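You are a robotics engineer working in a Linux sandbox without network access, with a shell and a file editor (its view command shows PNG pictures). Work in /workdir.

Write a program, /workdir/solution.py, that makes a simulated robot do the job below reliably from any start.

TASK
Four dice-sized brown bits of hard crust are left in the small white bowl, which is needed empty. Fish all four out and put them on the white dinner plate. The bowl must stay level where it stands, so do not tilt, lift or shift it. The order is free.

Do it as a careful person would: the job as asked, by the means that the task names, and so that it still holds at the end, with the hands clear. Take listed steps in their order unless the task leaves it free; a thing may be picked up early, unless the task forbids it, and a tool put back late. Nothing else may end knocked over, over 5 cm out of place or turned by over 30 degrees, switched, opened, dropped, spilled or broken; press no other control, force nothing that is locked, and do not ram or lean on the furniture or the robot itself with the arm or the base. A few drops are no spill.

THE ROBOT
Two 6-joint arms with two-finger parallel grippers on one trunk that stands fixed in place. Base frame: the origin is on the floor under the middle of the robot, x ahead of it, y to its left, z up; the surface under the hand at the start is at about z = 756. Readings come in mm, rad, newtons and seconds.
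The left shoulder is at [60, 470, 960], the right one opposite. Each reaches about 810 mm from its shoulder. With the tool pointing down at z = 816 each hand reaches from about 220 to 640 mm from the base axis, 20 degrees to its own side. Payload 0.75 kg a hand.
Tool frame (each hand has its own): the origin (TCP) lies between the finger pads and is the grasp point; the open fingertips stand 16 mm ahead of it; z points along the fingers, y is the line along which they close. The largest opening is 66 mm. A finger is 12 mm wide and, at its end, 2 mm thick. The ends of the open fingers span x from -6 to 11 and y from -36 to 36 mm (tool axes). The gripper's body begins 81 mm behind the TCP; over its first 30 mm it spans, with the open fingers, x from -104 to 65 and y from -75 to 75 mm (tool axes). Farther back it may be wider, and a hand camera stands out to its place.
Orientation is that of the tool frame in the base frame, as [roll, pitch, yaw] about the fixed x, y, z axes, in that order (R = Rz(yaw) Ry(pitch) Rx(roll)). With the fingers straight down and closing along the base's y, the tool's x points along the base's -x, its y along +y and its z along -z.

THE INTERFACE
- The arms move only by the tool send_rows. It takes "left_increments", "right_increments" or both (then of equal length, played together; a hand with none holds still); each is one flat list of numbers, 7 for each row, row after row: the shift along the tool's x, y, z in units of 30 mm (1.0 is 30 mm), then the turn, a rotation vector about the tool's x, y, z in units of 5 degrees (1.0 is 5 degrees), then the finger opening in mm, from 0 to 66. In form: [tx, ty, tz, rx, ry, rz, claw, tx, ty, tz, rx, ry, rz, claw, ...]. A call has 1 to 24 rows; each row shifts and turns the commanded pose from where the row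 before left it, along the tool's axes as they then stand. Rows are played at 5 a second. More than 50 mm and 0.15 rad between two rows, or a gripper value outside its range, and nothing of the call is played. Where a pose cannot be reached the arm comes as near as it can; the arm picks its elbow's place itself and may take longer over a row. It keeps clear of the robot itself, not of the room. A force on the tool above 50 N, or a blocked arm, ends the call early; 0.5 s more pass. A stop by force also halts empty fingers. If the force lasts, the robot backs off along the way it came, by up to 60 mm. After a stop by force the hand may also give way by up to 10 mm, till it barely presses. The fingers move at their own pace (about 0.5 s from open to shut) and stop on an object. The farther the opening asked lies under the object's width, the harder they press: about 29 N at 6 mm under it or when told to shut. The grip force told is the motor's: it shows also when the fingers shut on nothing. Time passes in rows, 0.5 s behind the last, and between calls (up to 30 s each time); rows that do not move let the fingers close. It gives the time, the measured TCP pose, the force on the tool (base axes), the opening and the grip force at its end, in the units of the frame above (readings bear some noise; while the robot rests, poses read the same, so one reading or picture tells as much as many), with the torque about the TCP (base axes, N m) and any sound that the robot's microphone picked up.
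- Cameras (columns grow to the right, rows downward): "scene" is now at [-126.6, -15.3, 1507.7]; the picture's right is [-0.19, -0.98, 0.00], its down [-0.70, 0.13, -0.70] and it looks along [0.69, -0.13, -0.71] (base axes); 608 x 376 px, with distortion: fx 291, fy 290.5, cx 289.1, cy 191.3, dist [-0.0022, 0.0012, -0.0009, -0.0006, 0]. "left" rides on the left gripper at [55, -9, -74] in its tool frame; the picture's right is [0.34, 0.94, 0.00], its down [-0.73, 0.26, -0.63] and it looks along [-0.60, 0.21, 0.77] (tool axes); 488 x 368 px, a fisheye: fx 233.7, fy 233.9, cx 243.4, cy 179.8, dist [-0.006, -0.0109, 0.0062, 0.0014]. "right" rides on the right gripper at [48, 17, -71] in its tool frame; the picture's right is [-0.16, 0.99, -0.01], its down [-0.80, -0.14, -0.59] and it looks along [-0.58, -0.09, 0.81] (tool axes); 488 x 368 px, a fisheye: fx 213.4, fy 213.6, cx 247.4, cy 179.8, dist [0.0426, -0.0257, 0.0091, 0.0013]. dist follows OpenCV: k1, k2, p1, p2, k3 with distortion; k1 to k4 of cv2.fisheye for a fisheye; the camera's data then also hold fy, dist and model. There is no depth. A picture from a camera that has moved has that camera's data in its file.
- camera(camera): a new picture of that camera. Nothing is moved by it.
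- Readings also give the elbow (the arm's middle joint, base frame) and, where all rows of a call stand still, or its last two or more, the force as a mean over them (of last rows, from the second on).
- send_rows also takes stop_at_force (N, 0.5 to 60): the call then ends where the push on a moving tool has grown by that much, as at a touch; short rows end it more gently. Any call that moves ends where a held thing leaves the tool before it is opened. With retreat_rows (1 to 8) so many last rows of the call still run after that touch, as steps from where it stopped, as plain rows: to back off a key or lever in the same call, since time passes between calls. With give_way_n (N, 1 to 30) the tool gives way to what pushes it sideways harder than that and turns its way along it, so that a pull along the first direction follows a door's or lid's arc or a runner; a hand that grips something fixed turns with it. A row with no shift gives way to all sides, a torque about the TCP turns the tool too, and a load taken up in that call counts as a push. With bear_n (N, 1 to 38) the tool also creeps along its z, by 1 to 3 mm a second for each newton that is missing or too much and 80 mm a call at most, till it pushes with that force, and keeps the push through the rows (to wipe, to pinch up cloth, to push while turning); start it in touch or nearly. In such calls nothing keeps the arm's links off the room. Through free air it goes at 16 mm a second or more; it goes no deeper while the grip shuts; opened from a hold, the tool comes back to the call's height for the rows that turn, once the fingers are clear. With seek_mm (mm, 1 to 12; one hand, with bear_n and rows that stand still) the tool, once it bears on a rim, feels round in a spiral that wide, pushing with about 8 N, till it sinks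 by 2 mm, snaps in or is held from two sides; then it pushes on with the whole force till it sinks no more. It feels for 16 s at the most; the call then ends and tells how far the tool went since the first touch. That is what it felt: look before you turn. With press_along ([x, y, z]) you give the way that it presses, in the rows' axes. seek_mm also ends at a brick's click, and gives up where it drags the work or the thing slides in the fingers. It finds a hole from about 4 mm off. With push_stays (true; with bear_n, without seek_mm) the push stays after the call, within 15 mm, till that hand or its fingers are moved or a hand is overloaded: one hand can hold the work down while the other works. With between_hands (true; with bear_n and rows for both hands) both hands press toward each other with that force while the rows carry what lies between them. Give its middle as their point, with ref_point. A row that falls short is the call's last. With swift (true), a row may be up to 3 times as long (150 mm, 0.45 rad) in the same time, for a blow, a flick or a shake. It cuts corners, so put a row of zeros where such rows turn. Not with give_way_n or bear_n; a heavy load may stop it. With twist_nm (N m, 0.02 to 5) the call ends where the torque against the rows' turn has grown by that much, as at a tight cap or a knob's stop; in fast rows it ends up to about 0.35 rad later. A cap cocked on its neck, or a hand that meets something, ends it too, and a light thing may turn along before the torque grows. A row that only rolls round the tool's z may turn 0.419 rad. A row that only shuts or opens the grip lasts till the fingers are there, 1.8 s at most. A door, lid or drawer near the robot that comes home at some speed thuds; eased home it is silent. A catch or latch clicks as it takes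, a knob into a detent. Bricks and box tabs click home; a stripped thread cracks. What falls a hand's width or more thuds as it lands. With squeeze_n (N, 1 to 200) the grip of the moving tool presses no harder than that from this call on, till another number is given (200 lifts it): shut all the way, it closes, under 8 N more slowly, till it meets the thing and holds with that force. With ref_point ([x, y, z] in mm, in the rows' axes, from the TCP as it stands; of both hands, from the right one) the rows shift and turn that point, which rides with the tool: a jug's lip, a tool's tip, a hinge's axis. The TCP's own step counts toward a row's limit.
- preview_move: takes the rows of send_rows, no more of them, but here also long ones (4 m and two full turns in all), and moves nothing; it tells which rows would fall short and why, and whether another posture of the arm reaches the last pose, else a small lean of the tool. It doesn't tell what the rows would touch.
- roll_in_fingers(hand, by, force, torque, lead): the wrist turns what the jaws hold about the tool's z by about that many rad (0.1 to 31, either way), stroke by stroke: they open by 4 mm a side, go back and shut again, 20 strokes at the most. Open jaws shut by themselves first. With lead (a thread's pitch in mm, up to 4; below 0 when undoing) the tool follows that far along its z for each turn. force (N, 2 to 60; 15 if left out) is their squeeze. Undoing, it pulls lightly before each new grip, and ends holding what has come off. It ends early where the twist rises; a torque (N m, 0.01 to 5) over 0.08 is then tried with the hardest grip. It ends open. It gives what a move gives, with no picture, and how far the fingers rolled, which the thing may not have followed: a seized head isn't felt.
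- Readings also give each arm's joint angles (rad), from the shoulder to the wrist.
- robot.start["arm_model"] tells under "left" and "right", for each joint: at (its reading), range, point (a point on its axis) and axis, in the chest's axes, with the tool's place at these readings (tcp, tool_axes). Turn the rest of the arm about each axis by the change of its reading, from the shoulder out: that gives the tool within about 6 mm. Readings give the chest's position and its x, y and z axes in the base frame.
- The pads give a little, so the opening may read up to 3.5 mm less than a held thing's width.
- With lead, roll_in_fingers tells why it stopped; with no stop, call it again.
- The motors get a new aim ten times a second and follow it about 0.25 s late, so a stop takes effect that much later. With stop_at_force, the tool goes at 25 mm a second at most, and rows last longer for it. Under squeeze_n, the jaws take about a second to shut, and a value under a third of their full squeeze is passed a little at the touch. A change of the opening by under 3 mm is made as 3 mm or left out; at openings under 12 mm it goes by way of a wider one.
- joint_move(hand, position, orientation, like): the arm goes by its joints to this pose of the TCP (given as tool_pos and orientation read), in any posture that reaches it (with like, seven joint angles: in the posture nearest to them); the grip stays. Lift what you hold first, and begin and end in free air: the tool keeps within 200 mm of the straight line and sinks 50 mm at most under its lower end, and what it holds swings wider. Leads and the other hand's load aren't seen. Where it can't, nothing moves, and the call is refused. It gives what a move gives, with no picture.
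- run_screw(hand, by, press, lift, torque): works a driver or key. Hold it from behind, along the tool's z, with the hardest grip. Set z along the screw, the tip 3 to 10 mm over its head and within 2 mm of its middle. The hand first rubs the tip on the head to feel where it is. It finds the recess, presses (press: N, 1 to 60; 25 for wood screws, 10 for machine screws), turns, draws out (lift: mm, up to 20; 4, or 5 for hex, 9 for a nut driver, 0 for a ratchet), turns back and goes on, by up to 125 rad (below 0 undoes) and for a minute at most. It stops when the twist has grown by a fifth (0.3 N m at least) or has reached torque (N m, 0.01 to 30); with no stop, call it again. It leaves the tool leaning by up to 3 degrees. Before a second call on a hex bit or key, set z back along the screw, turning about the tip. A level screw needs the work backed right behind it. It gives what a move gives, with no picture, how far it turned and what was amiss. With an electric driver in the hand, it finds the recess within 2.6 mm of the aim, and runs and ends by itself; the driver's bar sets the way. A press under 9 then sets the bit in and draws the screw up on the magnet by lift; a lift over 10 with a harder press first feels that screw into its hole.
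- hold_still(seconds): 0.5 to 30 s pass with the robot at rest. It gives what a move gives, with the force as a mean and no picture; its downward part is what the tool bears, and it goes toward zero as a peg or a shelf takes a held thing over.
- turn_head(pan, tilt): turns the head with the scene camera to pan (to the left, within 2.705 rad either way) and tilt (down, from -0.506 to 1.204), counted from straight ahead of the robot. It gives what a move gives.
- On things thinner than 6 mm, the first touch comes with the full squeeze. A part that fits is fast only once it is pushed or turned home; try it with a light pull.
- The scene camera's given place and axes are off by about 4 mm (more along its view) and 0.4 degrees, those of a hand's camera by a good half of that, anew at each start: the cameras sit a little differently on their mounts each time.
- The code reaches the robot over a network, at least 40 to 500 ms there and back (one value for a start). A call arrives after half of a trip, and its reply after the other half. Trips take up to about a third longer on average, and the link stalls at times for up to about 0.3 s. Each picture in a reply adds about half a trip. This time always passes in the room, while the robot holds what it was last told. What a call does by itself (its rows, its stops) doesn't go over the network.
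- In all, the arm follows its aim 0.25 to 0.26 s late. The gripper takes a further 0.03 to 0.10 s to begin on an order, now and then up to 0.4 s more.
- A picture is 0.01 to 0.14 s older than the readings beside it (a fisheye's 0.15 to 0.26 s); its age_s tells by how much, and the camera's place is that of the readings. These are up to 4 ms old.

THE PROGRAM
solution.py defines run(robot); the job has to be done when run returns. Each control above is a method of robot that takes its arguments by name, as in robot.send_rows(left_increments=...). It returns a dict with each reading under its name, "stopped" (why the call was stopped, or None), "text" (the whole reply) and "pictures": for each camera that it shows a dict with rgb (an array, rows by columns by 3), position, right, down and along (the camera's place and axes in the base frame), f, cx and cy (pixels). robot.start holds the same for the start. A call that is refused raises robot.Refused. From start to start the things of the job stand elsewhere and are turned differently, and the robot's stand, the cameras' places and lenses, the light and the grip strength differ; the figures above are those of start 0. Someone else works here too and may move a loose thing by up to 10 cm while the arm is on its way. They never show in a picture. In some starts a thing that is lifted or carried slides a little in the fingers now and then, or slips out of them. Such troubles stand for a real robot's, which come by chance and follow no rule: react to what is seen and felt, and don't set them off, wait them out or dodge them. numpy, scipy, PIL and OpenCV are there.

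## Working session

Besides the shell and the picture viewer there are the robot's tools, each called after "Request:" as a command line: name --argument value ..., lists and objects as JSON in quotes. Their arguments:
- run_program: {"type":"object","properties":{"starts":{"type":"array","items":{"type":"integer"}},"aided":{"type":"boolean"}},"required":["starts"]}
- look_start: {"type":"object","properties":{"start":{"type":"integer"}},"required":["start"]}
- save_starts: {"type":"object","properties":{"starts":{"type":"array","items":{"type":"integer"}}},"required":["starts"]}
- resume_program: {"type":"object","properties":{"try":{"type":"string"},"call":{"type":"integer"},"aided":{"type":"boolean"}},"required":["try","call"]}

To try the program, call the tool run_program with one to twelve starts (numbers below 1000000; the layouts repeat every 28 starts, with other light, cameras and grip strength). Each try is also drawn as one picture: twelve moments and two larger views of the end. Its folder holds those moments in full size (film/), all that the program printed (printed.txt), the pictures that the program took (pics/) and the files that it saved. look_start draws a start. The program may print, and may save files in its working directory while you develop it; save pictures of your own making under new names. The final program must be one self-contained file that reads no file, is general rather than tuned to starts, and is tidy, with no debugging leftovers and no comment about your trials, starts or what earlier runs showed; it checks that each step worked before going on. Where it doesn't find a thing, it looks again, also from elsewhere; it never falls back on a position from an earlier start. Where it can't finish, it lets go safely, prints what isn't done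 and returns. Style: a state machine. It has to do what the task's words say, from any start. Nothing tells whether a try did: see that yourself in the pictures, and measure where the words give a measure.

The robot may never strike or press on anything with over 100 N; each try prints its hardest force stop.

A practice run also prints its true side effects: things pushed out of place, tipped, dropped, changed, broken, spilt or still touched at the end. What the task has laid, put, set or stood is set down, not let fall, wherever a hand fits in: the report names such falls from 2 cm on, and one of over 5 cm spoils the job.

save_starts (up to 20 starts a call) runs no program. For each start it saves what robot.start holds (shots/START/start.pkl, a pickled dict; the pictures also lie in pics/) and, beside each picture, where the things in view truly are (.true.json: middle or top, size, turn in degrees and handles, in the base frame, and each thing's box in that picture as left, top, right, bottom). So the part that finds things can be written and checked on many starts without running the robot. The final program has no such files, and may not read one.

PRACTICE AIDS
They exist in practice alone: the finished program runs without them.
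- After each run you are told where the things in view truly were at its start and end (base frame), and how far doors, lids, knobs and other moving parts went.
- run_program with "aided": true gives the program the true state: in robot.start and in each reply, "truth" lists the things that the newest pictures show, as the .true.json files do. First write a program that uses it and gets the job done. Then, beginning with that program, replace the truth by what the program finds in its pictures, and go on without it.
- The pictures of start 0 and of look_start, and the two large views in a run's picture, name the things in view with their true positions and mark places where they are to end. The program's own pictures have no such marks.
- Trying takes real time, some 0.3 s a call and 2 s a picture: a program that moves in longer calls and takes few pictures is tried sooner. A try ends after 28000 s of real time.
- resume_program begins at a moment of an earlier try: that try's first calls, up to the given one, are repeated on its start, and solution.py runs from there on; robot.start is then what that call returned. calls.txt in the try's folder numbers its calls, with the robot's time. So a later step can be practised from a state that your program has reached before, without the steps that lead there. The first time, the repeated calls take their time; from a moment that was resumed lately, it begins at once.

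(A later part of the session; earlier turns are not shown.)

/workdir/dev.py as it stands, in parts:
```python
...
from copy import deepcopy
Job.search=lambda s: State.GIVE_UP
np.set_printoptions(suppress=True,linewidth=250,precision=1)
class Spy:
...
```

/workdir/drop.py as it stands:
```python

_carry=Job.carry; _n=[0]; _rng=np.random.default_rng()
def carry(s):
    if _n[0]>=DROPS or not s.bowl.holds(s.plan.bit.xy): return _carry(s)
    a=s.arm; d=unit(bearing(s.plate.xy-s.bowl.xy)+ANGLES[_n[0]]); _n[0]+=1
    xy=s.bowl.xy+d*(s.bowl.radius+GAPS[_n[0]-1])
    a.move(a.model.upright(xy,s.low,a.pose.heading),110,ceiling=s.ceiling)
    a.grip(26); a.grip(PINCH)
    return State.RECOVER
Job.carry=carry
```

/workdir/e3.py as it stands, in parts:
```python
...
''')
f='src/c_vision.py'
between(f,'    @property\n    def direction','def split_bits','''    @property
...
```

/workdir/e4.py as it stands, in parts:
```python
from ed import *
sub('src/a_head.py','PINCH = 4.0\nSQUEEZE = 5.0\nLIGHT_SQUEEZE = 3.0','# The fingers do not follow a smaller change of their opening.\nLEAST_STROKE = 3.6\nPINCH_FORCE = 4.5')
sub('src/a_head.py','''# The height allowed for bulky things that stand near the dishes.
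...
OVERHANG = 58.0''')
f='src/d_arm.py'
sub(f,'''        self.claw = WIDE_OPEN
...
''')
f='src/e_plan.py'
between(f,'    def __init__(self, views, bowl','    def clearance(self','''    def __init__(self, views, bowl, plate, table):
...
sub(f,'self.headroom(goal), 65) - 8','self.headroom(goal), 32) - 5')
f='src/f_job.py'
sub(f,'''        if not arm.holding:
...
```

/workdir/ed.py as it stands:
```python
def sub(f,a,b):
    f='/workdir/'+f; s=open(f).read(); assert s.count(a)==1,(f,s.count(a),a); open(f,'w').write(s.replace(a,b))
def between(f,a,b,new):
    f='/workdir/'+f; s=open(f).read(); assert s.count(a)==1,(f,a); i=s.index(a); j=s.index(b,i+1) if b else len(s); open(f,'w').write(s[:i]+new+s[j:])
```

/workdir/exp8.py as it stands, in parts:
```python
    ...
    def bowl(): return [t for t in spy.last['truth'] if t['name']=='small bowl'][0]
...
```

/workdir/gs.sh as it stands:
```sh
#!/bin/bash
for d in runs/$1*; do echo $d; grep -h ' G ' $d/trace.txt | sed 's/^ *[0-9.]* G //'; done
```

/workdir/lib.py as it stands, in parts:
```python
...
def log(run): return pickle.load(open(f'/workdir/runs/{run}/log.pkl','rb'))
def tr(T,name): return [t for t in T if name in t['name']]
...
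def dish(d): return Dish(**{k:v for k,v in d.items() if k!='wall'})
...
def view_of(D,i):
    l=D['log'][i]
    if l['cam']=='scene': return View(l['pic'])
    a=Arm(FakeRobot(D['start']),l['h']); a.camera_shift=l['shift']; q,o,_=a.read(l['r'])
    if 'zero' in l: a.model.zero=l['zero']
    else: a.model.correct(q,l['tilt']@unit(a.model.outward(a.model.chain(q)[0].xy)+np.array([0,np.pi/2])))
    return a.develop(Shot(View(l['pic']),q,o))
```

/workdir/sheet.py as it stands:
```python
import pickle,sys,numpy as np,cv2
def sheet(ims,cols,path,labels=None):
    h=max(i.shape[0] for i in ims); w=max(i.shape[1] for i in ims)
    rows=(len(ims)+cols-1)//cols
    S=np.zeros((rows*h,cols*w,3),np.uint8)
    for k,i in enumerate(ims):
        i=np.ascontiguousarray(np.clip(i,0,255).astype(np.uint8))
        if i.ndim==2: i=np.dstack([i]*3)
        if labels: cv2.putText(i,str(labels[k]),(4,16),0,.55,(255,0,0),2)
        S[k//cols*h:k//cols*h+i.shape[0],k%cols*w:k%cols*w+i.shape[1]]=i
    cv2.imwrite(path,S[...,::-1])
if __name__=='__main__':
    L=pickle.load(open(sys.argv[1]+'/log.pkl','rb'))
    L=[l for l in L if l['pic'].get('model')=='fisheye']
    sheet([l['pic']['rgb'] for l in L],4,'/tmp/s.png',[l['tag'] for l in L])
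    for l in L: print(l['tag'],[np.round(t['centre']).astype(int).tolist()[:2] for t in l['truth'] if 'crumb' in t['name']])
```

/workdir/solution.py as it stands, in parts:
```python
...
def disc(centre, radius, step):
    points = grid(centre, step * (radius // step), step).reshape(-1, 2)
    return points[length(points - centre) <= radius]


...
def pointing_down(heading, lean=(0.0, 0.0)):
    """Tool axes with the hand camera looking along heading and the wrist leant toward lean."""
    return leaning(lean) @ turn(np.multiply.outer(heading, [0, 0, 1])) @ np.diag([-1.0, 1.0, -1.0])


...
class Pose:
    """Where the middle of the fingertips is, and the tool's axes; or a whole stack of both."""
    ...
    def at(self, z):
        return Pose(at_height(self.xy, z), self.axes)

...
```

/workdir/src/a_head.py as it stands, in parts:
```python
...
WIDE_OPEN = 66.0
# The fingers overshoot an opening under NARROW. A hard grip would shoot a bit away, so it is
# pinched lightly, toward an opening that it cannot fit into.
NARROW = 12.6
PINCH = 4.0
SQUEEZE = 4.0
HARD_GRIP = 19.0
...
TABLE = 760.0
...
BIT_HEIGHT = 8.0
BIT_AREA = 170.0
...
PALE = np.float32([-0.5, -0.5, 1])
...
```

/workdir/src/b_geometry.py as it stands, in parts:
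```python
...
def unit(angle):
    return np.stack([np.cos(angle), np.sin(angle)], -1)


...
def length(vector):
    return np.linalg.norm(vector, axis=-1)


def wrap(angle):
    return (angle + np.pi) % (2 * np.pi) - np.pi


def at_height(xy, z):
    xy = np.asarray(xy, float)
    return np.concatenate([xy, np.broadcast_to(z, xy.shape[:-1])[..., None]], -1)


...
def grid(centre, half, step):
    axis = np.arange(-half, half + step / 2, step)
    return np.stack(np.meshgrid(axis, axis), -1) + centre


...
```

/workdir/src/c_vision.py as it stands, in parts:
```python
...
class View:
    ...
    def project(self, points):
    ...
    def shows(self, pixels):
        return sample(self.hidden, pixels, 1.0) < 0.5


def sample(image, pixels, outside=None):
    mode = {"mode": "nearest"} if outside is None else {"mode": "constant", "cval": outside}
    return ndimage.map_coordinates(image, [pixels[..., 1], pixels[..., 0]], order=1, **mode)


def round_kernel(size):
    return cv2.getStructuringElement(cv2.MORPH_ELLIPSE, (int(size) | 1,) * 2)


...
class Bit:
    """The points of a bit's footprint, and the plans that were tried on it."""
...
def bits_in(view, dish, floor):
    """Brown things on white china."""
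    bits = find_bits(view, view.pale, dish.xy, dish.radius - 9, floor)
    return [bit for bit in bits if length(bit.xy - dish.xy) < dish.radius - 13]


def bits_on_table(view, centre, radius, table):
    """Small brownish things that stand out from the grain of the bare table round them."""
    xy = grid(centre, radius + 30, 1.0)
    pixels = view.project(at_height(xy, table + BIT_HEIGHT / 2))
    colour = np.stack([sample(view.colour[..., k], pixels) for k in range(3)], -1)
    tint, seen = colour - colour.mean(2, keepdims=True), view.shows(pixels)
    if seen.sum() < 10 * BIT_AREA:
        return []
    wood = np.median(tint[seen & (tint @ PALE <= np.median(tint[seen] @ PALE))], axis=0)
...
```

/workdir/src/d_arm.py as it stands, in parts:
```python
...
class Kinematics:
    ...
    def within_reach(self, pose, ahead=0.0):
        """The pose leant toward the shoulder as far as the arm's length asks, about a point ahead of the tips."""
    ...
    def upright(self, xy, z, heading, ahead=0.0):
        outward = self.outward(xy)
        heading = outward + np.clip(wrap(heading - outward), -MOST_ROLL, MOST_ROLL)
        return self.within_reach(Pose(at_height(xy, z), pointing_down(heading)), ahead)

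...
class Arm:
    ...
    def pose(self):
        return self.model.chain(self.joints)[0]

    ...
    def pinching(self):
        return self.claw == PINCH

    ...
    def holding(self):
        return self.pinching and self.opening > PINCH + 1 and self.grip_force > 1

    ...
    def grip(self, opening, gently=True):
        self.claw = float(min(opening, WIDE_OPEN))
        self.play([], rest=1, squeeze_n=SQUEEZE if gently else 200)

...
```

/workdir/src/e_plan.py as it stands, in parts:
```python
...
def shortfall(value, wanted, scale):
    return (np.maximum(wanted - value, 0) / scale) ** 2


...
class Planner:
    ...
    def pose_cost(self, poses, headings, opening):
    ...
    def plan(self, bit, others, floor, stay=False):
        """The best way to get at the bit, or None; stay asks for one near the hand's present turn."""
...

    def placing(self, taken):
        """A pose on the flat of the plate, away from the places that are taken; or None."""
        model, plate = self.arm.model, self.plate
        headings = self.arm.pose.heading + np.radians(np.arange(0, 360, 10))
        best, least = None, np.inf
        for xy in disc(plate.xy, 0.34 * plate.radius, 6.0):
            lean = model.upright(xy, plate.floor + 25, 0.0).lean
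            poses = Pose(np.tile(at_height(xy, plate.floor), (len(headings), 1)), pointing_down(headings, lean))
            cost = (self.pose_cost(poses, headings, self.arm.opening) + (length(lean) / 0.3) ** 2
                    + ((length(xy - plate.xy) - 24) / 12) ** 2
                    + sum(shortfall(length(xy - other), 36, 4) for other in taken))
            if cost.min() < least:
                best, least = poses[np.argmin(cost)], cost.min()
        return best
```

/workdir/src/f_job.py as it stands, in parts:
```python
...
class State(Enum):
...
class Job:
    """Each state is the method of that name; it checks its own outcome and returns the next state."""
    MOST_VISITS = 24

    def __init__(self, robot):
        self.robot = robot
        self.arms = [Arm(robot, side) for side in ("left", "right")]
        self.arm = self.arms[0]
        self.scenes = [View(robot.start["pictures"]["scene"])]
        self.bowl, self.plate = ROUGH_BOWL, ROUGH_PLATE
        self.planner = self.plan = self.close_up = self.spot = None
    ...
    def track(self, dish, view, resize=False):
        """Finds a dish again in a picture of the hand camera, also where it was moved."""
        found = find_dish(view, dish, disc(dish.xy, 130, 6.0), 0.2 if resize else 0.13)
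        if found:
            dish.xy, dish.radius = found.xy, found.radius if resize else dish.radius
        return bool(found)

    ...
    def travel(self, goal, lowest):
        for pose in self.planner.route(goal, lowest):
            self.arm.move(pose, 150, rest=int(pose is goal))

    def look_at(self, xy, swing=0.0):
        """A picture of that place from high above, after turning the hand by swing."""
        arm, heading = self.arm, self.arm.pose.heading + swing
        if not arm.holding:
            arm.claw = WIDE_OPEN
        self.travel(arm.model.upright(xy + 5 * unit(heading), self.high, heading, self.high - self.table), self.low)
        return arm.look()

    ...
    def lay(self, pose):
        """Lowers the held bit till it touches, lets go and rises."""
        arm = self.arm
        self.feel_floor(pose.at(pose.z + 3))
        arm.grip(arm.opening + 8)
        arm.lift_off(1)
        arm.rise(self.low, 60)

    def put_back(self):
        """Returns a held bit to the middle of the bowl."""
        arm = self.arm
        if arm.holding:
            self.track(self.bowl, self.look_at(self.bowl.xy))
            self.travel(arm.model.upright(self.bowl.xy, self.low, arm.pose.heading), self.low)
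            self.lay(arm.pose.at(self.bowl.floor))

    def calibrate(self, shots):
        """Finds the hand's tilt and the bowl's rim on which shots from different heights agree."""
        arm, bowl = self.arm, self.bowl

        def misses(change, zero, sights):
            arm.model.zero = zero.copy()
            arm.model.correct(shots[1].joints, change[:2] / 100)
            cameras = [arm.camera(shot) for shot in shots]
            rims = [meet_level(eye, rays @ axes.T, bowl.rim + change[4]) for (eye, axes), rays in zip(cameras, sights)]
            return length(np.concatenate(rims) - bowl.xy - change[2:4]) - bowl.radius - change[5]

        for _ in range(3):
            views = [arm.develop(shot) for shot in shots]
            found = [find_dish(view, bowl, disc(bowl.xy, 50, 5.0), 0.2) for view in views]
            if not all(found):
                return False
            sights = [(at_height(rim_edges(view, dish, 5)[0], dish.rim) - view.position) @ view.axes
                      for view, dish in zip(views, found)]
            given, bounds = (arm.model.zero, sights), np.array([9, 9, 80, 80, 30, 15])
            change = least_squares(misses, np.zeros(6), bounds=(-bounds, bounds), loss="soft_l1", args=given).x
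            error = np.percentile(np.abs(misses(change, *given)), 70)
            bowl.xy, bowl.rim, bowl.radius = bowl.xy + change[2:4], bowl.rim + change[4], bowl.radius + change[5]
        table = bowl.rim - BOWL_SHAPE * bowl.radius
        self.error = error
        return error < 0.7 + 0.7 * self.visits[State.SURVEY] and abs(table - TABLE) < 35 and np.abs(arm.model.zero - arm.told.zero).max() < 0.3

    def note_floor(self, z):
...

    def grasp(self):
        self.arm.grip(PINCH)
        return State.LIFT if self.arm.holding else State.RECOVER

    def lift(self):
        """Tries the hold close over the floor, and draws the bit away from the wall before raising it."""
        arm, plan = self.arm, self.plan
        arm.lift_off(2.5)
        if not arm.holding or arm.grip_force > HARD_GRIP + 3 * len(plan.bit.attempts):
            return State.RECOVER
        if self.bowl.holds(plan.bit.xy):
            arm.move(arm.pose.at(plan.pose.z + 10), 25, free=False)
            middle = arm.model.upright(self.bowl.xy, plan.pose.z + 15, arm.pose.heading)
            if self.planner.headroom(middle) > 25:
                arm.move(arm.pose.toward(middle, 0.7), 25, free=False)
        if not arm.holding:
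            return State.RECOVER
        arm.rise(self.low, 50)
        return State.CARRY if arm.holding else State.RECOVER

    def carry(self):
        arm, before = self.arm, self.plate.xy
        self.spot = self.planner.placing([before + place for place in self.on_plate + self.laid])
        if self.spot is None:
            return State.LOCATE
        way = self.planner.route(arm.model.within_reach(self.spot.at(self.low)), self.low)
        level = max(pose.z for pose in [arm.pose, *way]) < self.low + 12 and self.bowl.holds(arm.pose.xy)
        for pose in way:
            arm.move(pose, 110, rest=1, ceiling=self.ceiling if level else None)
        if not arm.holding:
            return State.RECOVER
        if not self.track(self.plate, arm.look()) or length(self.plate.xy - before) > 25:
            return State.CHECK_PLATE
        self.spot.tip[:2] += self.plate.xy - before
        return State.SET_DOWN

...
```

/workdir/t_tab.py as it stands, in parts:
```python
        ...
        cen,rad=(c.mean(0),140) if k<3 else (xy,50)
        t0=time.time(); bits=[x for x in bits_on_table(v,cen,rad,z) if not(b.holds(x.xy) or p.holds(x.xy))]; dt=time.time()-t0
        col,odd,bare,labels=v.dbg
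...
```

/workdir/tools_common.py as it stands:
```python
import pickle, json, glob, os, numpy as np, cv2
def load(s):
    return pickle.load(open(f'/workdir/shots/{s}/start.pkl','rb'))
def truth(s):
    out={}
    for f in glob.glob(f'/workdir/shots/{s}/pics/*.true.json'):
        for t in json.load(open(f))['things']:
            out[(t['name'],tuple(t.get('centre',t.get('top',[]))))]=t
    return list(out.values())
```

```bash
cd /workdir && cat runs/029_start26/printed.txt | cut -c1-200; grep -l 'limit at 50' runs/*/printed.txt | tr '\n' ' '; grep -i -h 'force\|stop' runs/029_start26/calls.txt | head -5 | cut -c1-250; ls *.md *.txt 2>/dev/null; grep -h ' G ' runs/02[0-9]*/trace.txt | grep -E 'c1[678]x1[12]' | sed 's/^ *[0-9.]* G //' | grep -v raked | sed -E 's/ f[+-][0-9]+ e[-0-9,]+//; s/ \^[-+][0-9.]+//g;  s/ >[-+][0-9.]+//g; s/\([0-4]\)//g; s/^[0-9]+s //; s/ R[0-9]+//'| cut -c1-110
```

```text
LIFT was interrupted: stopped in row 2 (left hand): the held thing left the tool; the commanded pose is now the measured one
GRASP was interrupted: stopped in row 1 (left hand): the force on the tool passed its limit at 50 N (the readings are from after the stop); the commanded pose is now the measured one
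GRASP was interrupted: stopped in row 1 (left hand): the force on the tool passed its limit at 50 N (the readings are from after the stop); the commanded pose is now the measured one
LOCA1 APPR14 GRAS7 RAKE5 SEAR1 bowl 21
runs/009_start1/printed.txt runs/009_start10/printed.txt runs/011_start10/printed.txt runs/021_start10/printed.txt runs/021_start4/printed.txt runs/022_start10/printed.txt runs/025_start12/printed.txt runs/026_start17/printed.txt runs/029_start26/printed.txt l6,3 w12/26 c17x11 a-10 o16.1 g0 v+0.0 o9.0 g9 o9.0 g9 =9.0 ok B1
l14,0 w19/33 c18x12 a82 o22.8 g0 v+0.1 o17.3 g4 o17.3 g3 =17.2 ok B3
l6,0 w12/26 c18x12 a-24 o15.6 g0 v+0.4 o9.4 g2 o9.4 g3 =9.4 ok B3
l20,0 w16/30 c18x12 a12 o16.9 g0 v+0.2 o8.6 g6 o8.6 g5 =8.1 ok B1
l-6,-3 w10/23 c17x11 a-10 o7.9 g4 o11.7 g0 v-0.5 p5 o11.9 g4 t7 o9.7 g2 =9.7 ok B1
l3,0 w10/23 c18x12 a-24 =7.3 FAIL B1
l14,3 w14/27 c18x12 a10 o10.9 g0 o15.1 g0 v-0.4 p6 o9.9 g4 t3 o8.6 g4 =8.6 ok B1
l11,0 w11/24 c18x12 a-6 =6.5 FAIL B2
l17,6 w16/26 c18x12 a66 o18.2 g4 o22.1 g0 v-0.6 p5 o17.7 g6 o17.7 g5 =17.7 ok B3
l-9,3 w10/23 c17x11 a-21 o12.9 v-3.4 o4.4 =4.4 FAIL B0
l26,3 w14/27 c18x12 a11 o15.9 v-0.1 o10.0 g6 t23 o9.2 g3 =9.2 ok B1
l-11,0 w12/25 c17x11 a-34 o12.9 v+1.7 o9.6 g4 o9.2 g4 =9.2 ok B0
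l-14,0 w10/23 c17x11 a-14 o13.0 v+0.0 o10.4 g3 o10.4 g3 =10.4 ok B3
l20,0 w19/29 c18x12 a-83 o20.0 v-0.3 o16.1 g5 o16.1 g5 =16.1 ok B2
l26,-3 w13/26 c18x12 a-41 o13.7 v+0.2 o9.6 g12 o9.6 g11 =9.6 ok B1
l6,6 w10/20 c17x11 a-13 o12.6 v-3.0 o8.8 g12 o8.5 g11 =8.5 ok B2
l23,3 w14/24 c18x12 a15 o15.6 v-0.1 o10.4 g2 o8.4 g11 =8.3 ok B1
l23,3 w11/21 c18x12 a4 o12.2 v-0.4 o9.9 g5 o9.9 g6 =9.9 ok B2
l-14,9 w10/17 c18x11 a-22 o12.8 v-0.4 o9.6 g6 o9.4 g6 =9.4 ok B4
l3,11 w11/21 c18x12 a-3 o12.3 v-0.5 o7.7 g17 o7.7 g18 =7.7 ok B1
l17,3 w13/26 c17x11 a11 r19 $6 o14.1 v-0.5 o9.2 g5 o9.2 g5 =9.2 ok B1
l-9,0 w10/23 c17x11 a-35 r19 $0 o13.0 v-0.4 o10.9 g4 =3.6 FAIL B1
l20,3 w9/22 c17x11 a-8 r41 $2 o12.2 v-0.5 o9.1 g2 o9.1 g2 =9.1 ok B3
l3,-6 w13/23 c18x12 a-12 r25 $4 o13.3 v-0.3 o9.4 g2 o7.8 g18 =7.8 ok B1
l20,6 w11/24 c18x12 a1 r34 $4 o13.0 v-0.5 o10.4 g3 o10.4 g3 =10.4 ok B3
l0,0 w11/24 c18x12 a-2 r13 $0 o12.2 v-0.3 o9.9 g6 t17 o9.8 g6 =6.7 ok B2
l0,0 w10/23 c18x11 a-11 r10 $0 o12.3 v+0.1 o9.9 g5 o9.9 g4 =9.9 ok B0
l0,0 w10/23 c17x11 a-18 r9 $0 o12.9 v+0.1 o9.8 g6 o9.8 g6 =9.5 ok B2
l20,0 w13/26 c18x12 a10 r37 $2 o14.0 v-0.2 o10.9 g2 =5.6 FAIL B2
l0,0 w12/25 c18x12 a-2 r16 $0 o13.7 v-0.1 o10.6 g5 o8.7 g16 =8.7 ok B1
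l0,0 w12/25 c18x12 a-19 r8 $0(5) o13.3 v-0.3 o9.4 g12 o9.4 g12 =9.4 ok B3
l0,0 w12/25 c17x12 a-6 r11 $0 o12.9 v-0.3 o9.4 g13 o7.0 g28 =7.0 ok B2
l0,0 w10/23 c17x11 a-15 r9 $0 o12.5 v+0.0 o10.4 g5 o10.4 g4 =10.4 ok B1
l0,0 w11/24 c18x12 a-2 r14 $0 o13.5 v-0.2 o11.2 g2 o9.6 g11 =9.6 ok B1
l0,0 w10/23 c18x12 a-18 r15 $0 o13.0 v-0.3 o9.6 g11 t3 o9.4 g11 =9.4 ok B0
l6,0 w11/24 c18x12 a-20 r25 $0 o12.2 v+0.1 o10.8 g4 t13 o10.8 g4 =10.8 ok B1
l0,0 w13/26 c17x12 a-14 r6 $1 o15.0 v+0.0 o7.3 g11 t6 o7.0 g6 =6.6 ok B4
l-11,-3 w13/23 c18x12 a5 r20 $2 o14.8 v+0.3 o10.0 g3 o8.5 g3 =8.5 ok B1
l-3,0 w10/23 c18x12 a-21 r11 $0 o12.9 v+0.0 o10.4 g5 o10.4 g5 =10.4 ok B2
l29,9 w11/18 c18x12 a-4 r40 $11 o12.4 v-0.3 o7.2 g10 t3 =2.9(5) FAIL B7
l23,-3 w13/23 c18x12 a10 r46 $14 o14.8 v+0.0 o10.1 g4 o10.1 g5 =10.1 ok B4
l11,-3 w11/24 c17x11 a3 r25 $1 o12.6 v-0.3 o7.5 g16 o7.2 g15 =7.0 ok B1
l23,9 w11/21 c17x11 a-6 r36 $7 o13.0 v-0.3 o9.1 g13 t3 o5.9 g3(12) =5.8 ok B14
l0,0 w10/23 c17x11 a-13 r11 $0 o12.8 v+0.3 o8.8 g16 t4 o8.7 g16 =8.7 ok B0
l0,0 w11/24 c17x12 a1 r8 $0 o13.2 v+0.1 =8.5 FAIL B1
l0,0 w12/25 c17x12 a-4 r6 $7 o13.2 v+0.6 o10.0 g5 o9.8 g4 =9.8 ok B1
l6,0 w11/24 c17x11 a-2 r19 $0 o13.2 v+0.1 o9.2 g12 o6.9 g26 =6.9 ok B5
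l-3,0 w10/23 c17x11 a-22 r12 $0 o12.2 v+0.1 o9.2 g15 o9.2 g15 =9.2 ok B1
l3,0 w10/23 c17x11 a-20 r22 $0 o12.5 v+1.5 o16.5 v-1.8 o13.2 g3 o11.2 g5 =11.2 ok B1
l9,3 w12/25 c18x12 a1 r22 $1 o13.9 v+0.1 o7.9 g5 t3 o8.4 g5 =8.4 ok B1
l14,3 w11/24 c17x11 a-7 r28 $2 o12.9 v-0.3 o8.7 g14 o8.7 g14 =9.2 ok B1
l3,-3 w17/30 c18x12 a-88 r18 $-2 o18.9 =18.9 FAIL B0
l11,-3 w17/30 c18x12 a80 r31 $0 o18.8 =18.6 FAIL B0
l23,-3 w11/24 c17x11 a-26 r34 $3 o14.1 v-0.3 o9.6 g6 o9.6 g6 =9.6 ok B1
l9,3 w17/30 c18x12 a-85 r25 $6 o17.9 v+0.0 o15.6 g6 t4 o15.6 g5 =15.6 ok B0
l20,-3 w17/27 c17x11 a59 r42 $11 o20.0 v+0.2 o15.4 g4 o9.9 g10 =3.8(21) FAIL B21
l23,0 w11/24 c17x11 a-5 r45 $7 o11.6 v+0.7 =7.2 FAIL B0
l26,0 w12/25 c17x11 a-12 r48 $20 o12.2 v+0.6 =9.0 FAIL B1
l0,0 w17/30 c17x11 a82 r11 $11 o20.0 v+0.4 o14.8 g5 o14.5 g4 =14.5 ok B0
```

```bash
cd /workdir && cat gstat.py; ./gs.sh 028 | sed -E 's/ f[+-][0-9]+ e[-0-9,]+//; s/ \^[-+][0-9.]+//g; s/ >[-+][0-9.]+//g' | cut -c1-150
```

```text
import re,sys,glob,collections,numpy as np
S=collections.defaultdict(list)
for f in sorted(glob.glob('runs/0*/trace.txt')):
    if f[5:8]<sys.argv[1]: continue
    for ln in open(f):
        m=re.search(r' G \d+s l(-?\d+),(-?\d+) w(\d+)/(\d+) R\S+ c(\d+x\d+) a(-?\d+)',ln)
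        if not m or m[4]=='0': continue
        g=max([int(x) for x in re.findall(r' g(\d+)',ln)]+[0]); k=max([int(x) for x in re.findall(r'\((\d+)\)',ln.split(' v')[-1])]+[0])
        a=abs(int(m[6])); S[m[5],'short' if a<28 else 'skew' if a<58 else 'long'].append(f"{'+' if ' ok ' in ln else '-'}l{m[1]}g{g}"+(f'K{k}' if k>3 else ''))
for k in sorted(S): print(*k,*S[k])
runs/028_start21
33s l17,0 w19/32 R5 c21x11 a-76 r32 $2 o21.9 v+0.0 o4.1 =4.1 FAIL B0
68s l20,3 w19/29 R5 c19x13 a-58 r39 $6 o21.9 v-2.1 o16.3 g5 o16.3 g4 =16.3 ok B0
128s l0,20 w16/0 R6 c19x13 a32 r31 $6 z+5.5 F-7 r22 =0.0 raked B0
156s l9,6 w18/28 R5 c19x13 a81 r24 $3(1) o20.7 v+0.1 o18.5 g3(1) o18.5 g2 =18.5 ok B1
222s l0,-14 w14/0 R12 c21x11 a23 r18 $6 z+2.1 F-6 r9 =0.0 raked B0
248s l0,0 w19/32 R7 c21x11 a83 r6 $5 o19.7 v+2.7 o24.8 v-2.6 o19.9 g3 t3(1) =16.2(3) FAIL B4
296s l23,6 w16/26 R4 c21x12 a-43 r43 $16 o17.2 v+1.2 o16.0 g4 o3.9 g0 =3.9 FAIL B0
336s l11,-23 w13/0 R3 c21x12 a11 r43 $20 z+5.1 F-7 r32(1) =0.0 raked B1
364s l11,20 w19/0 R5 c21x12 a-71 r35 $17 z+5.0 F-7 r26 =0.0 raked B0
390s l11,6 w18/28 R6 c21x12 a-85 r28 $8 o20.7 v+0.3 o18.2 g5 o18.2 g4 =18.2 ok B0
448s l3,0 w11/24 R7 c21x11 a2 r13 $19 o11.7 v+0.4 o9.5 g7 o9.5 g6 =9.5 ok B0
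```

```bash
cd /workdir && ./gs.sh 027 | sed -E 's/ f[+-][0-9]+ e[-0-9,]+//; s/ \^[-+][0-9.]+//g; s/ >[-+][0-9.]+//g' | cut -c1-150; python gstat.py 020; cat > t_shape.py <<'E'
from lib import *
import collections
S=collections.defaultdict(list); ims=collections.defaultdict(list)
for run in sorted(glob.glob('runs/02[3-9]*')):
    try: D=log(run[5:])
    except Exception: continue
    L=D['log']
    for i,l in enumerate(L):
        if l['tag'] not in('APPROACH','ALIGN'): continue
        v=view_of(D,i); b=dish(l['bowl']); T=l['truth']; tb=tr(T,'small bowl')
        if not tb: continue
        for x in bits_in(v,b,b.floor):
            C=tr(T,'crumb'); c=min(C,key=lambda t:length(x.xy-b.xy-t['centre'][:2]+np.array(tb[0]['centre'][:2])),default=None)
            if c is None or length(x.xy-b.xy-c['centre'][:2]+np.array(tb[0]['centre'][:2]))>5 or c['tilt']>10: continue
            lo,br=np.sqrt(12*np.linalg.eigvalsh(np.cov(x.points.T)))[::-1]; k=tuple(int(s) for s in c['size'])
            if l['tag']=='APPROACH': S[k].append((lo,br,lo/br,np.degrees(wrap(2*(x.direction-np.radians(c['yaw'])))/2)))
            else:
                g=grid([0,0],16,.25)@unit(np.radians(c['yaw'])+np.array([0,np.pi/2]))+x.xy; px=v.project(at_height(g,b.floor+4))
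                if v.shows(px).all(): ims[k].append(np.uint8(np.clip(np.stack([np.exp(sample(v.colour[...,j],px))-8 for j in range(3)],-1),0,255)))
for k in sorted(S): print(k,len(S[k]),np.round(np.mean(S[k],0),2).tolist(),np.round(np.std(S[k],0),1).tolist())
K=sorted(ims); sheet([ims[k][j*len(ims[k])//2] for k in K for j in(0,1)],12,'/tmp/s.png',['%dx%dx%d'%k for k in K for j in(0,1)])
E
python t_shape.py
```

```text
runs/027_start21
33s l14,3 w19/29 R5 c21x11 a-86 r33 $2(1) o19.9 =19.9 FAIL B1
runs/027_start22
31s l6,6 w17/27 R5 c19x11 a-82 r22 $4 o18.6 =18.9 FAIL B0
runs/027_start23
29s l6,0 w21/34 R6 c22x12 a-89 r21 $-2 o22.6 =22.6 FAIL B0
runs/027_start24
31s l3,-3 w17/30 R6 c18x12 a-88 r18 $-2 o18.9 =18.9 FAIL B0
runs/027_start25
28s l-3,0 w17/30 R6 c19x12 a55 r15 $-2 =16.1 FAIL B0
86s l11,-3 w17/30 R5 c18x12 a80 r31 $0 o18.8 =18.6 FAIL B0
17x11 long -l20g10K21 +l0g5
17x11 short +l6g9 +l-6g4 -l-9g0 +l-14g3 +l6g12 +l17g5 +l20g2 +l0g6 +l0g5 +l11g16 +l23g13K12 +l0g16 +l6g26K4 +l-3g15 +l3g5 +l14g14 +l23g6 -l23g0 -l26g0
17x11 skew +l-11g4 -l-9g4
17x12 short +l0g28 +l0g11 -l0g0 +l0g5
18x11 short +l-14g6 +l0g5
18x12 long +l14g4K4 +l17g6 +l20g5 -l3g0 -l11g0 +l9g6
18x12 short +l6g3 +l20g6 -l3g0 +l14g4 -l11g0 +l26g6 +l23g11 +l23g6 +l3g18 +l3g18 +l20g3 +l0g6 -l20g2 +l0g16 +l0g12 +l0g11 +l0g11 +l6g4 +l-11g3 +l-3g5 -l29g10K5 +l23g5 +l9g5
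18x12 skew +l26g12
19x11 long -l20g5 -l6g0
19x11 short -l-14g0 +l11g15 +l26g5 +l17g11 +l11g13 +l29g10 +l17g6 +l9g3 +l11g3 +l0g6
19x11 skew +l11g8 +l26g4
19x12 short +l11g5 +l3g12 +l3g6 +l29g6 +l0g6 +l26g5
19x12 skew -l-3g0
19x13 long -l29g3 -l14g4 -l11g4 +l14g4 +l3g5 +l6g5 +l3g3 +l20g5 +l9g3 +l0g6
19x13 short -l14g0 -l20g15K6 -l14g18K4 -l14g10 -l14g0 -l14g0 -l14g0 -l14g0 -l14g0 -l14g16 -l14g0 -l14g0 +l11g16 -l-3g5 -l3g6K9 +l-17g9 -l0g4 -l0g4K6 -l6g4 -l-6g13 -l-6g5 -l-3g21K31
19x13 skew -l20g4 -l-14g4 -l-14g3
20x12 short +l20g4 +l20g24 +l14g6 +l9g6 +l-3g24 +l20g8 +l0g8 +l6g4
20x12 skew +l26g21
21x11 long -l26g4 -l29g4 -l23g0 -l26g5 -l14g0 -l17g0 -l0g3
21x11 short +l-11g9K4 +l26g20 +l-6g4 +l9g10 +l3g7
21x11 skew -l26g5
21x12 long +l11g5
21x12 short +l17g13 +l14g5 +l20g4 +l17g7 +l-6g13 +l14g6 +l3g5
21x12 skew +l26g11 -l23g4
21x13 long -l23g1K4
21x13 short +l17g6 +l-11g11 +l20g6
22x12 long -l6g0
22x12 short +l17g5
23x12 short +l23g6 +l11g5 +l11g5 +l17g22
23x13 short +l-14g6 +l17g3
23x13 skew +l29g4
24x13 long -l26g6 +l26g2 -l23g5
24x13 short +l9g7 +l-9g4 +l0g5 +l-9g4 +l0g4 +l-3g5K4 +l11g4 +l11g5 +l20g6K4 -l14g3 +l0g30 +l20g6
24x13 skew -l26g0K7
(17, 11, 7) 3 [12.5, 7.83, 1.6, -17.36] [0.9, 0.2, 0.2, 5.6]
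(17, 11, 8) 43 [12.94, 8.17, 1.59, -11.76] [1.1, 0.6, 0.1, 10.2]
(17, 12, 8) 13 [14.04, 9.93, 1.42, 0.52] [0.5, 0.3, 0.1, 2.4]
(18, 11, 8) 6 [14.2, 7.7, 1.85, -11.59] [1.0, 0.8, 0.1, 13.1]
(18, 12, 7) 2 [15.49, 9.56, 1.63, 0.05] [0.0, 0.6, 0.1, 1.1]
(18, 12, 8) 66 [14.32, 8.96, 1.61, -8.89] [1.1, 1.0, 0.1, 12.4]
(19, 11, 8) 16 [15.69, 9.03, 1.74, -3.22] [1.0, 0.5, 0.1, 5.4]
(19, 12, 8) 10 [14.29, 9.02, 1.59, -18.27] [1.3, 1.1, 0.1, 14.1]
(19, 12, 9) 4 [17.06, 9.61, 1.78, -1.48] [0.5, 0.4, 0.0, 6.2]
(19, 13, 7) 9 [15.92, 11.18, 1.43, 1.4] [1.2, 0.4, 0.1, 2.0]
(19, 13, 8) 37 [15.57, 9.92, 1.58, -4.98] [1.0, 0.9, 0.1, 14.9]
(20, 12, 8) 32 [16.39, 9.66, 1.71, -0.72] [1.2, 0.6, 0.2, 5.7]
(20, 12, 9) 7 [17.15, 10.94, 1.57, -1.06] [0.8, 0.7, 0.1, 4.1]
(21, 11, 8) 15 [16.71, 9.04, 1.87, -1.22] [0.8, 1.1, 0.2, 4.4]
(21, 12, 8) 23 [17.18, 9.88, 1.75, -5.24] [1.3, 0.7, 0.2, 4.2]
(21, 12, 9) 9 [17.48, 9.67, 1.81, 0.58] [0.9, 0.6, 0.1, 2.0]
(21, 13, 7) 4 [18.23, 10.68, 1.7, -1.22] [1.7, 0.4, 0.1, 2.0]
(21, 13, 8) 5 [17.78, 10.25, 1.73, -6.6] [1.7, 0.2, 0.1, 6.6]
(21, 13, 9) 2 [18.27, 8.34, 2.24, -3.74] [1.2, 1.5, 0.3, 7.1]
(22, 12, 8) 5 [19.89, 9.68, 2.06, -5.68] [0.5, 0.5, 0.1, 1.7]
(22, 12, 9) 1 [18.53, 8.07, 2.3, -5.99] [0.0, 0.0, 0.0, 0.0]
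(23, 12, 8) 8 [18.21, 9.93, 1.84, -2.82] [2.5, 0.6, 0.3, 4.5]
(23, 13, 7) 3 [19.75, 10.41, 1.9, 0.46] [0.6, 0.1, 0.1, 2.1]
(23, 13, 8) 8 [19.9, 10.54, 1.89, -3.89] [0.5, 0.3, 0.1, 1.1]
(24, 13, 8) 24 [19.9, 10.71, 1.86, -2.34] [1.9, 1.0, 0.2, 11.6]
```

View /tmp/s.png

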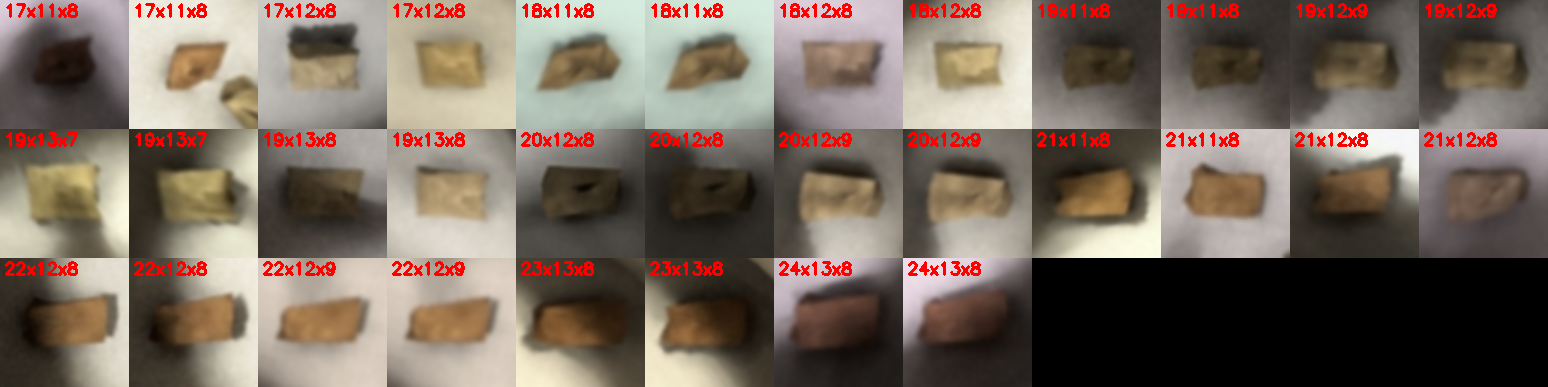

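```bash
cd /workdir && cp -r src old/src_029 && cat > e.py <<'E'
from ed import *
between('src/c_vision.py','def bits_on_table(',None,'''def off_grain(colour, bare):
    """How far each colour is from that of the bare wood round it, measured by the wood's own spread."""
    nearest = ndimage.distance_transform_edt(~bare, return_distances=False, return_indices=True)
    ground = cv2.medianBlur(np.uint8(45 * colour[tuple(nearest)] + 0.5), 41) / 45
    grain = cv2.GaussianBlur(colour - ground, (0, 0), 1)
    usual = grain[bare & (length(grain) <= np.percentile(length(grain[bare]), 85))]
    oddness = np.sqrt((grain @ np.linalg.inv(np.cov(usual.T) + 1e-5 * np.eye(3)) * grain).sum(2))
    return oddness * bare * np.where(grain.mean(2) > 0.03, 0.5, 1)


def bits_on_table(view, centre, radius, table):
    """Small, sharply drawn, brownish things with bare table all round them."""
    xy = grid(centre, radius + 30, 1.0)
    pixels = view.project(at_height(xy, table + BIT_HEIGHT / 2))
    colour = np.stack([sample(view.colour[..., k], pixels) for k in range(3)], -1)
    tint, seen = colour - colour.mean(2, keepdims=True), view.shows(pixels)
    if seen.sum() < 10 * BIT_AREA:
        return []
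    wood = np.median(tint[seen & (tint @ PALE <= np.median(tint[seen] @ PALE))], axis=0)
    foreign = ndimage.binary_opening(length(tint - wood) > 0.45 * length(wood), round_kernel(19))
    bare = ~ndimage.binary_dilation(foreign | ~seen, round_kernel(7))
    if bare.sum() < 10 * BIT_AREA:
        return []
    oddness, detail = off_grain(colour, bare), length(colour - cv2.GaussianBlur(colour, (0, 0), 3))
    peak = ndimage.maximum_filter(ndimage.uniform_filter(oddness, 7), 11)
    mask = ndimage.binary_fill_holes(oddness > np.clip(0.55 * peak, 3.2, 9))
    labels, count = ndimage.label(ndimage.binary_opening(mask, round_kernel(5)))
    bits = []
    for patch in (labels == label for label in range(1, count + 1)):
        bit, ring = Bit(xy[patch]), np.abs(ndimage.distance_transform_edt(~patch) - 5) < 2
        small = 0.4 < patch.sum() / BIT_AREA < 2.4 and length(bit.points - bit.xy).max() < 16
        alone = bare[ring].mean() > 0.8 and np.median(oddness[patch]) > np.percentile(oddness[ring], 75) + 2
        crusty = detail[patch].mean() > 0.08 and np.median(length(tint[patch] - wood)) < 0.3
        if small and alone and crusty and length(bit.xy - centre) < radius:
            bits.append(bit)
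    return bits
''')
between('src/a_head.py','# The fingers overshoot','SQUEEZE =','''# The fingers overshoot an opening under NARROW. A hard grip would shoot a bit away, so it is
# pinched lightly, toward an opening just too small for its length or for its breadth.
NARROW = 12.6
PINCHES = (11.0, 6.0)
''')
sub('src/d_arm.py','return self.claw == PINCH','return self.claw in PINCHES')
sub('src/d_arm.py','self.opening > PINCH + 1 and','self.opening > self.claw + 0.3 and')
between('src/f_job.py','    def grasp(self):','    def lift(self)','''    def grasp(self):
        for opening in PINCHES[int(self.plan.width < 16):]:
            self.arm.grip(opening)
            if self.arm.holding:
                return State.LIFT
        return State.RECOVER

''')
sub('src/f_job.py','MOST_VISITS = 24','MOST_VISITS = 30')
sub('src/f_job.py','''        self.error = error
        return error < 0.7 + 0.7 * self.visits[State.SURVEY] and abs(table - TABLE) < 35 and np.abs(arm.model.zero - arm.told.zero).max() < 0.3
''','''        plausible = abs(table - TABLE) < 35 and np.abs(arm.model.zero - arm.told.zero).max() < 0.3
        return plausible and error < 0.7 + 0.7 * self.visits[State.SURVEY]
''')
between('src/e_plan.py','    def placing(',None,'''    def placing(self, dish, taken):
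        """A pose on the flat of a dish, away from the places that are taken; or None."""
        headings = self.arm.pose.heading + np.radians(np.arange(0, 360, 10))
        best, least = None, np.inf
        for xy in disc(dish.xy, 0.34 * dish.radius, 6.0):
            lean = self.arm.model.upright(xy, dish.floor + 25, 0.0).lean
            poses = Pose(np.tile(at_height(xy, dish.floor), (len(headings), 1)), pointing_down(headings, lean))
            cost = (self.pose_cost(poses, headings, self.arm.opening) + (length(lean) / 0.3) ** 2
                    + ((length(xy - dish.xy) - 24) / 12) ** 2
                    + sum(shortfall(length(xy - other), 36, 4) for other in taken))
            if cost.min() < least:
                best, least = poses[np.argmin(cost)], cost.min()
        return best
''')
sub('src/f_job.py','self.planner.placing([before','self.planner.placing(self.plate, [before')
between('src/f_job.py','    def put_back(self):','    def calibrate(','''    def put_back(self):
        """Returns a held bit to the bowl."""
        if self.arm.holding:
            self.track(self.bowl, self.look_at(self.bowl.xy))
            spot = self.planner.placing(self.bowl, [])
            if spot:
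                self.travel(self.arm.model.within_reach(spot.at(self.low)), self.low)
                self.lay(spot)

''')
sub('dev.py','Job.search=lambda s: State.GIVE_UP\n','')
sub('drop.py','a.grip(PINCH)','a.grip(PINCHES[1])')
E
python e.py; sed -i 's/; dt=time.time()-t0/; dt=time.time()-t0; T+=[1 for x in bits if length(c-x.xy).min()<11]; F+=[1 for x in bits if length(c-x.xy).min()>=11]; continue/; s/^sheet.*//' t_tab.py; python t_tab.py | head -1; (cat src/*.py dev.py drop.py; echo 'DROPS=1; ANGLES=[0.1]; GAPS=[40]') > solution.py; python -c "import solution"
```

```text
50 1 0 0.026117324829101562
```

Request:
run_program --starts '[27]' --aided true

```text
start 27: the program ran to its end; ended at 881 s after 696 calls; force stops 0; side effects: none; picture: runs/030_start27/film.png
truly, at the start (base frame, mm): crumb of crust middle [348.0, 110.0, 766.0], turned 78.0 degrees; dinner plate middle [548.0, 183.0, 770.0], turned 2.0 degrees; crumb of crust middle [317.0, 133.0, 766.0], turned 55.0 degrees; crumb of crust middle [309.0, 88.0, 766.0], turned 108.0 degrees; crumb of crust middle [280.0, 123.0, 767.0], turned 173.0 degrees; small bowl middle [310.0, 117.0, 789.0], turned 114.0 degrees; glue stick cap middle [539.0, 472.0, 835.0], turned -89.0 degrees; badge press lever middle [563.0, 2.0, 875.0], turned to -0.0 degrees (shut 0.0, open 21.0); glue stick middle [539.0, 472.0, 796.0], turned -89.0 degrees; nail polish cap middle [477.0, -149.0, 815.0], turned -76.0 degrees; eraser middle [347.0, 417.0, 764.0], turned -85.0 degrees; tape roll middle [458.0, 531.0, 777.0], turned -89.0 degrees; nail polish bottle middle [477.0, -149.0, 781.0], turned -76.0 degrees; whiteboard eraser middle [378.0, 529.0, 773.0], turned -99.0 degrees; blank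 coaster middle [379.0, 264.0, 761.0], turned 68.0 degrees; gold bangle middle [621.0, 373.0, 762.0], turned -89.0 degrees
truly, at the end (base frame, mm): crumb of crust middle [570.0, 180.0, 768.0], turned 86.0 degrees; dinner plate middle [549.0, 183.0, 770.0], turned 0.0 degrees; crumb of crust middle [410.0, 155.0, 762.0], turned 49.0 degrees; crumb of crust middle [553.0, 206.0, 768.0], turned 152.0 degrees; crumb of crust middle [528.0, 178.0, 768.0], turned -75.0 degrees; small bowl middle [310.0, 117.0, 789.0], turned 114.0 degrees; blank coaster middle [379.0, 264.0, 761.0], turned 68.0 degrees; badge press lever middle [563.0, 2.0, 875.0], turned to -0.0 degrees (shut 0.0, open 21.0); badge press middle [606.0, 3.0, 828.0], turned -89.0 degrees; eraser middle [347.0, 417.0, 764.0], turned -85.0 degrees; heat press start button middle [692.0, 199.0, 775.0], slid to -0.0 (shut 0.0, open 2.0); nail polish cap middle [477.0, -149.0, 815.0], turned -76.0 degrees; gold bangle middle [621.0, 373.0, 762.0], turned -89.0 degrees; glue stick cap middle [539.0, 472.0, 835.0], turned -89.0 degrees; nail polish bottle middle [477.0, -149.0, 781.0], turned -76.0 degrees; badge blank middle [590.0, -98.0, 763.0], turned -105.0 degrees
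truly, parts that move: badge press lever turns from 0 (shut) to 21 (open) degrees: -0 at the start, -0 to -0 on the way, -0 at the end; label maker delete button slides from 0 (shut) to 2 (open) mm: -0 at the start, -0 to -0 on the way, -0 at the end; heat press start button slides from 0 (shut) to 2 (open) mm: -0 at the start, -0 to -0 on the way, -0 at the end; heat press platen turns from 0 (shut) to 80 (open) degrees: -0 at the start, -0 to -0 on the way, -0 at the end; label maker z key slides from 0 (shut) to 2 (open) mm: -0 at the start, -0 to -0 on the way, -0 at the end; label maker a key slides from 0 (shut) to 2 (open) mm: -0 at the start, -0 to -0 on the way, -0 at the end; label maker x key slides from 0 (shut) to 2 (open) mm: -0 at the start, -0 to -0 on the way, -0 at the end; label maker c key slides from 0 (shut) to 2 (open) mm: -0 at the start, -0 to -0 on the way, -0 at the end
LIFT was interrupted: stopped in row 1 (left hand): the held thing left the tool; the commanded pose is now the measured one
Not done: 3 of the 4 bits were last seen on the plate, 0 in the bowl.
LOCA1 APPR30 GRAS8 SET_3 RAKE4 SEAR18 bowl 0
```

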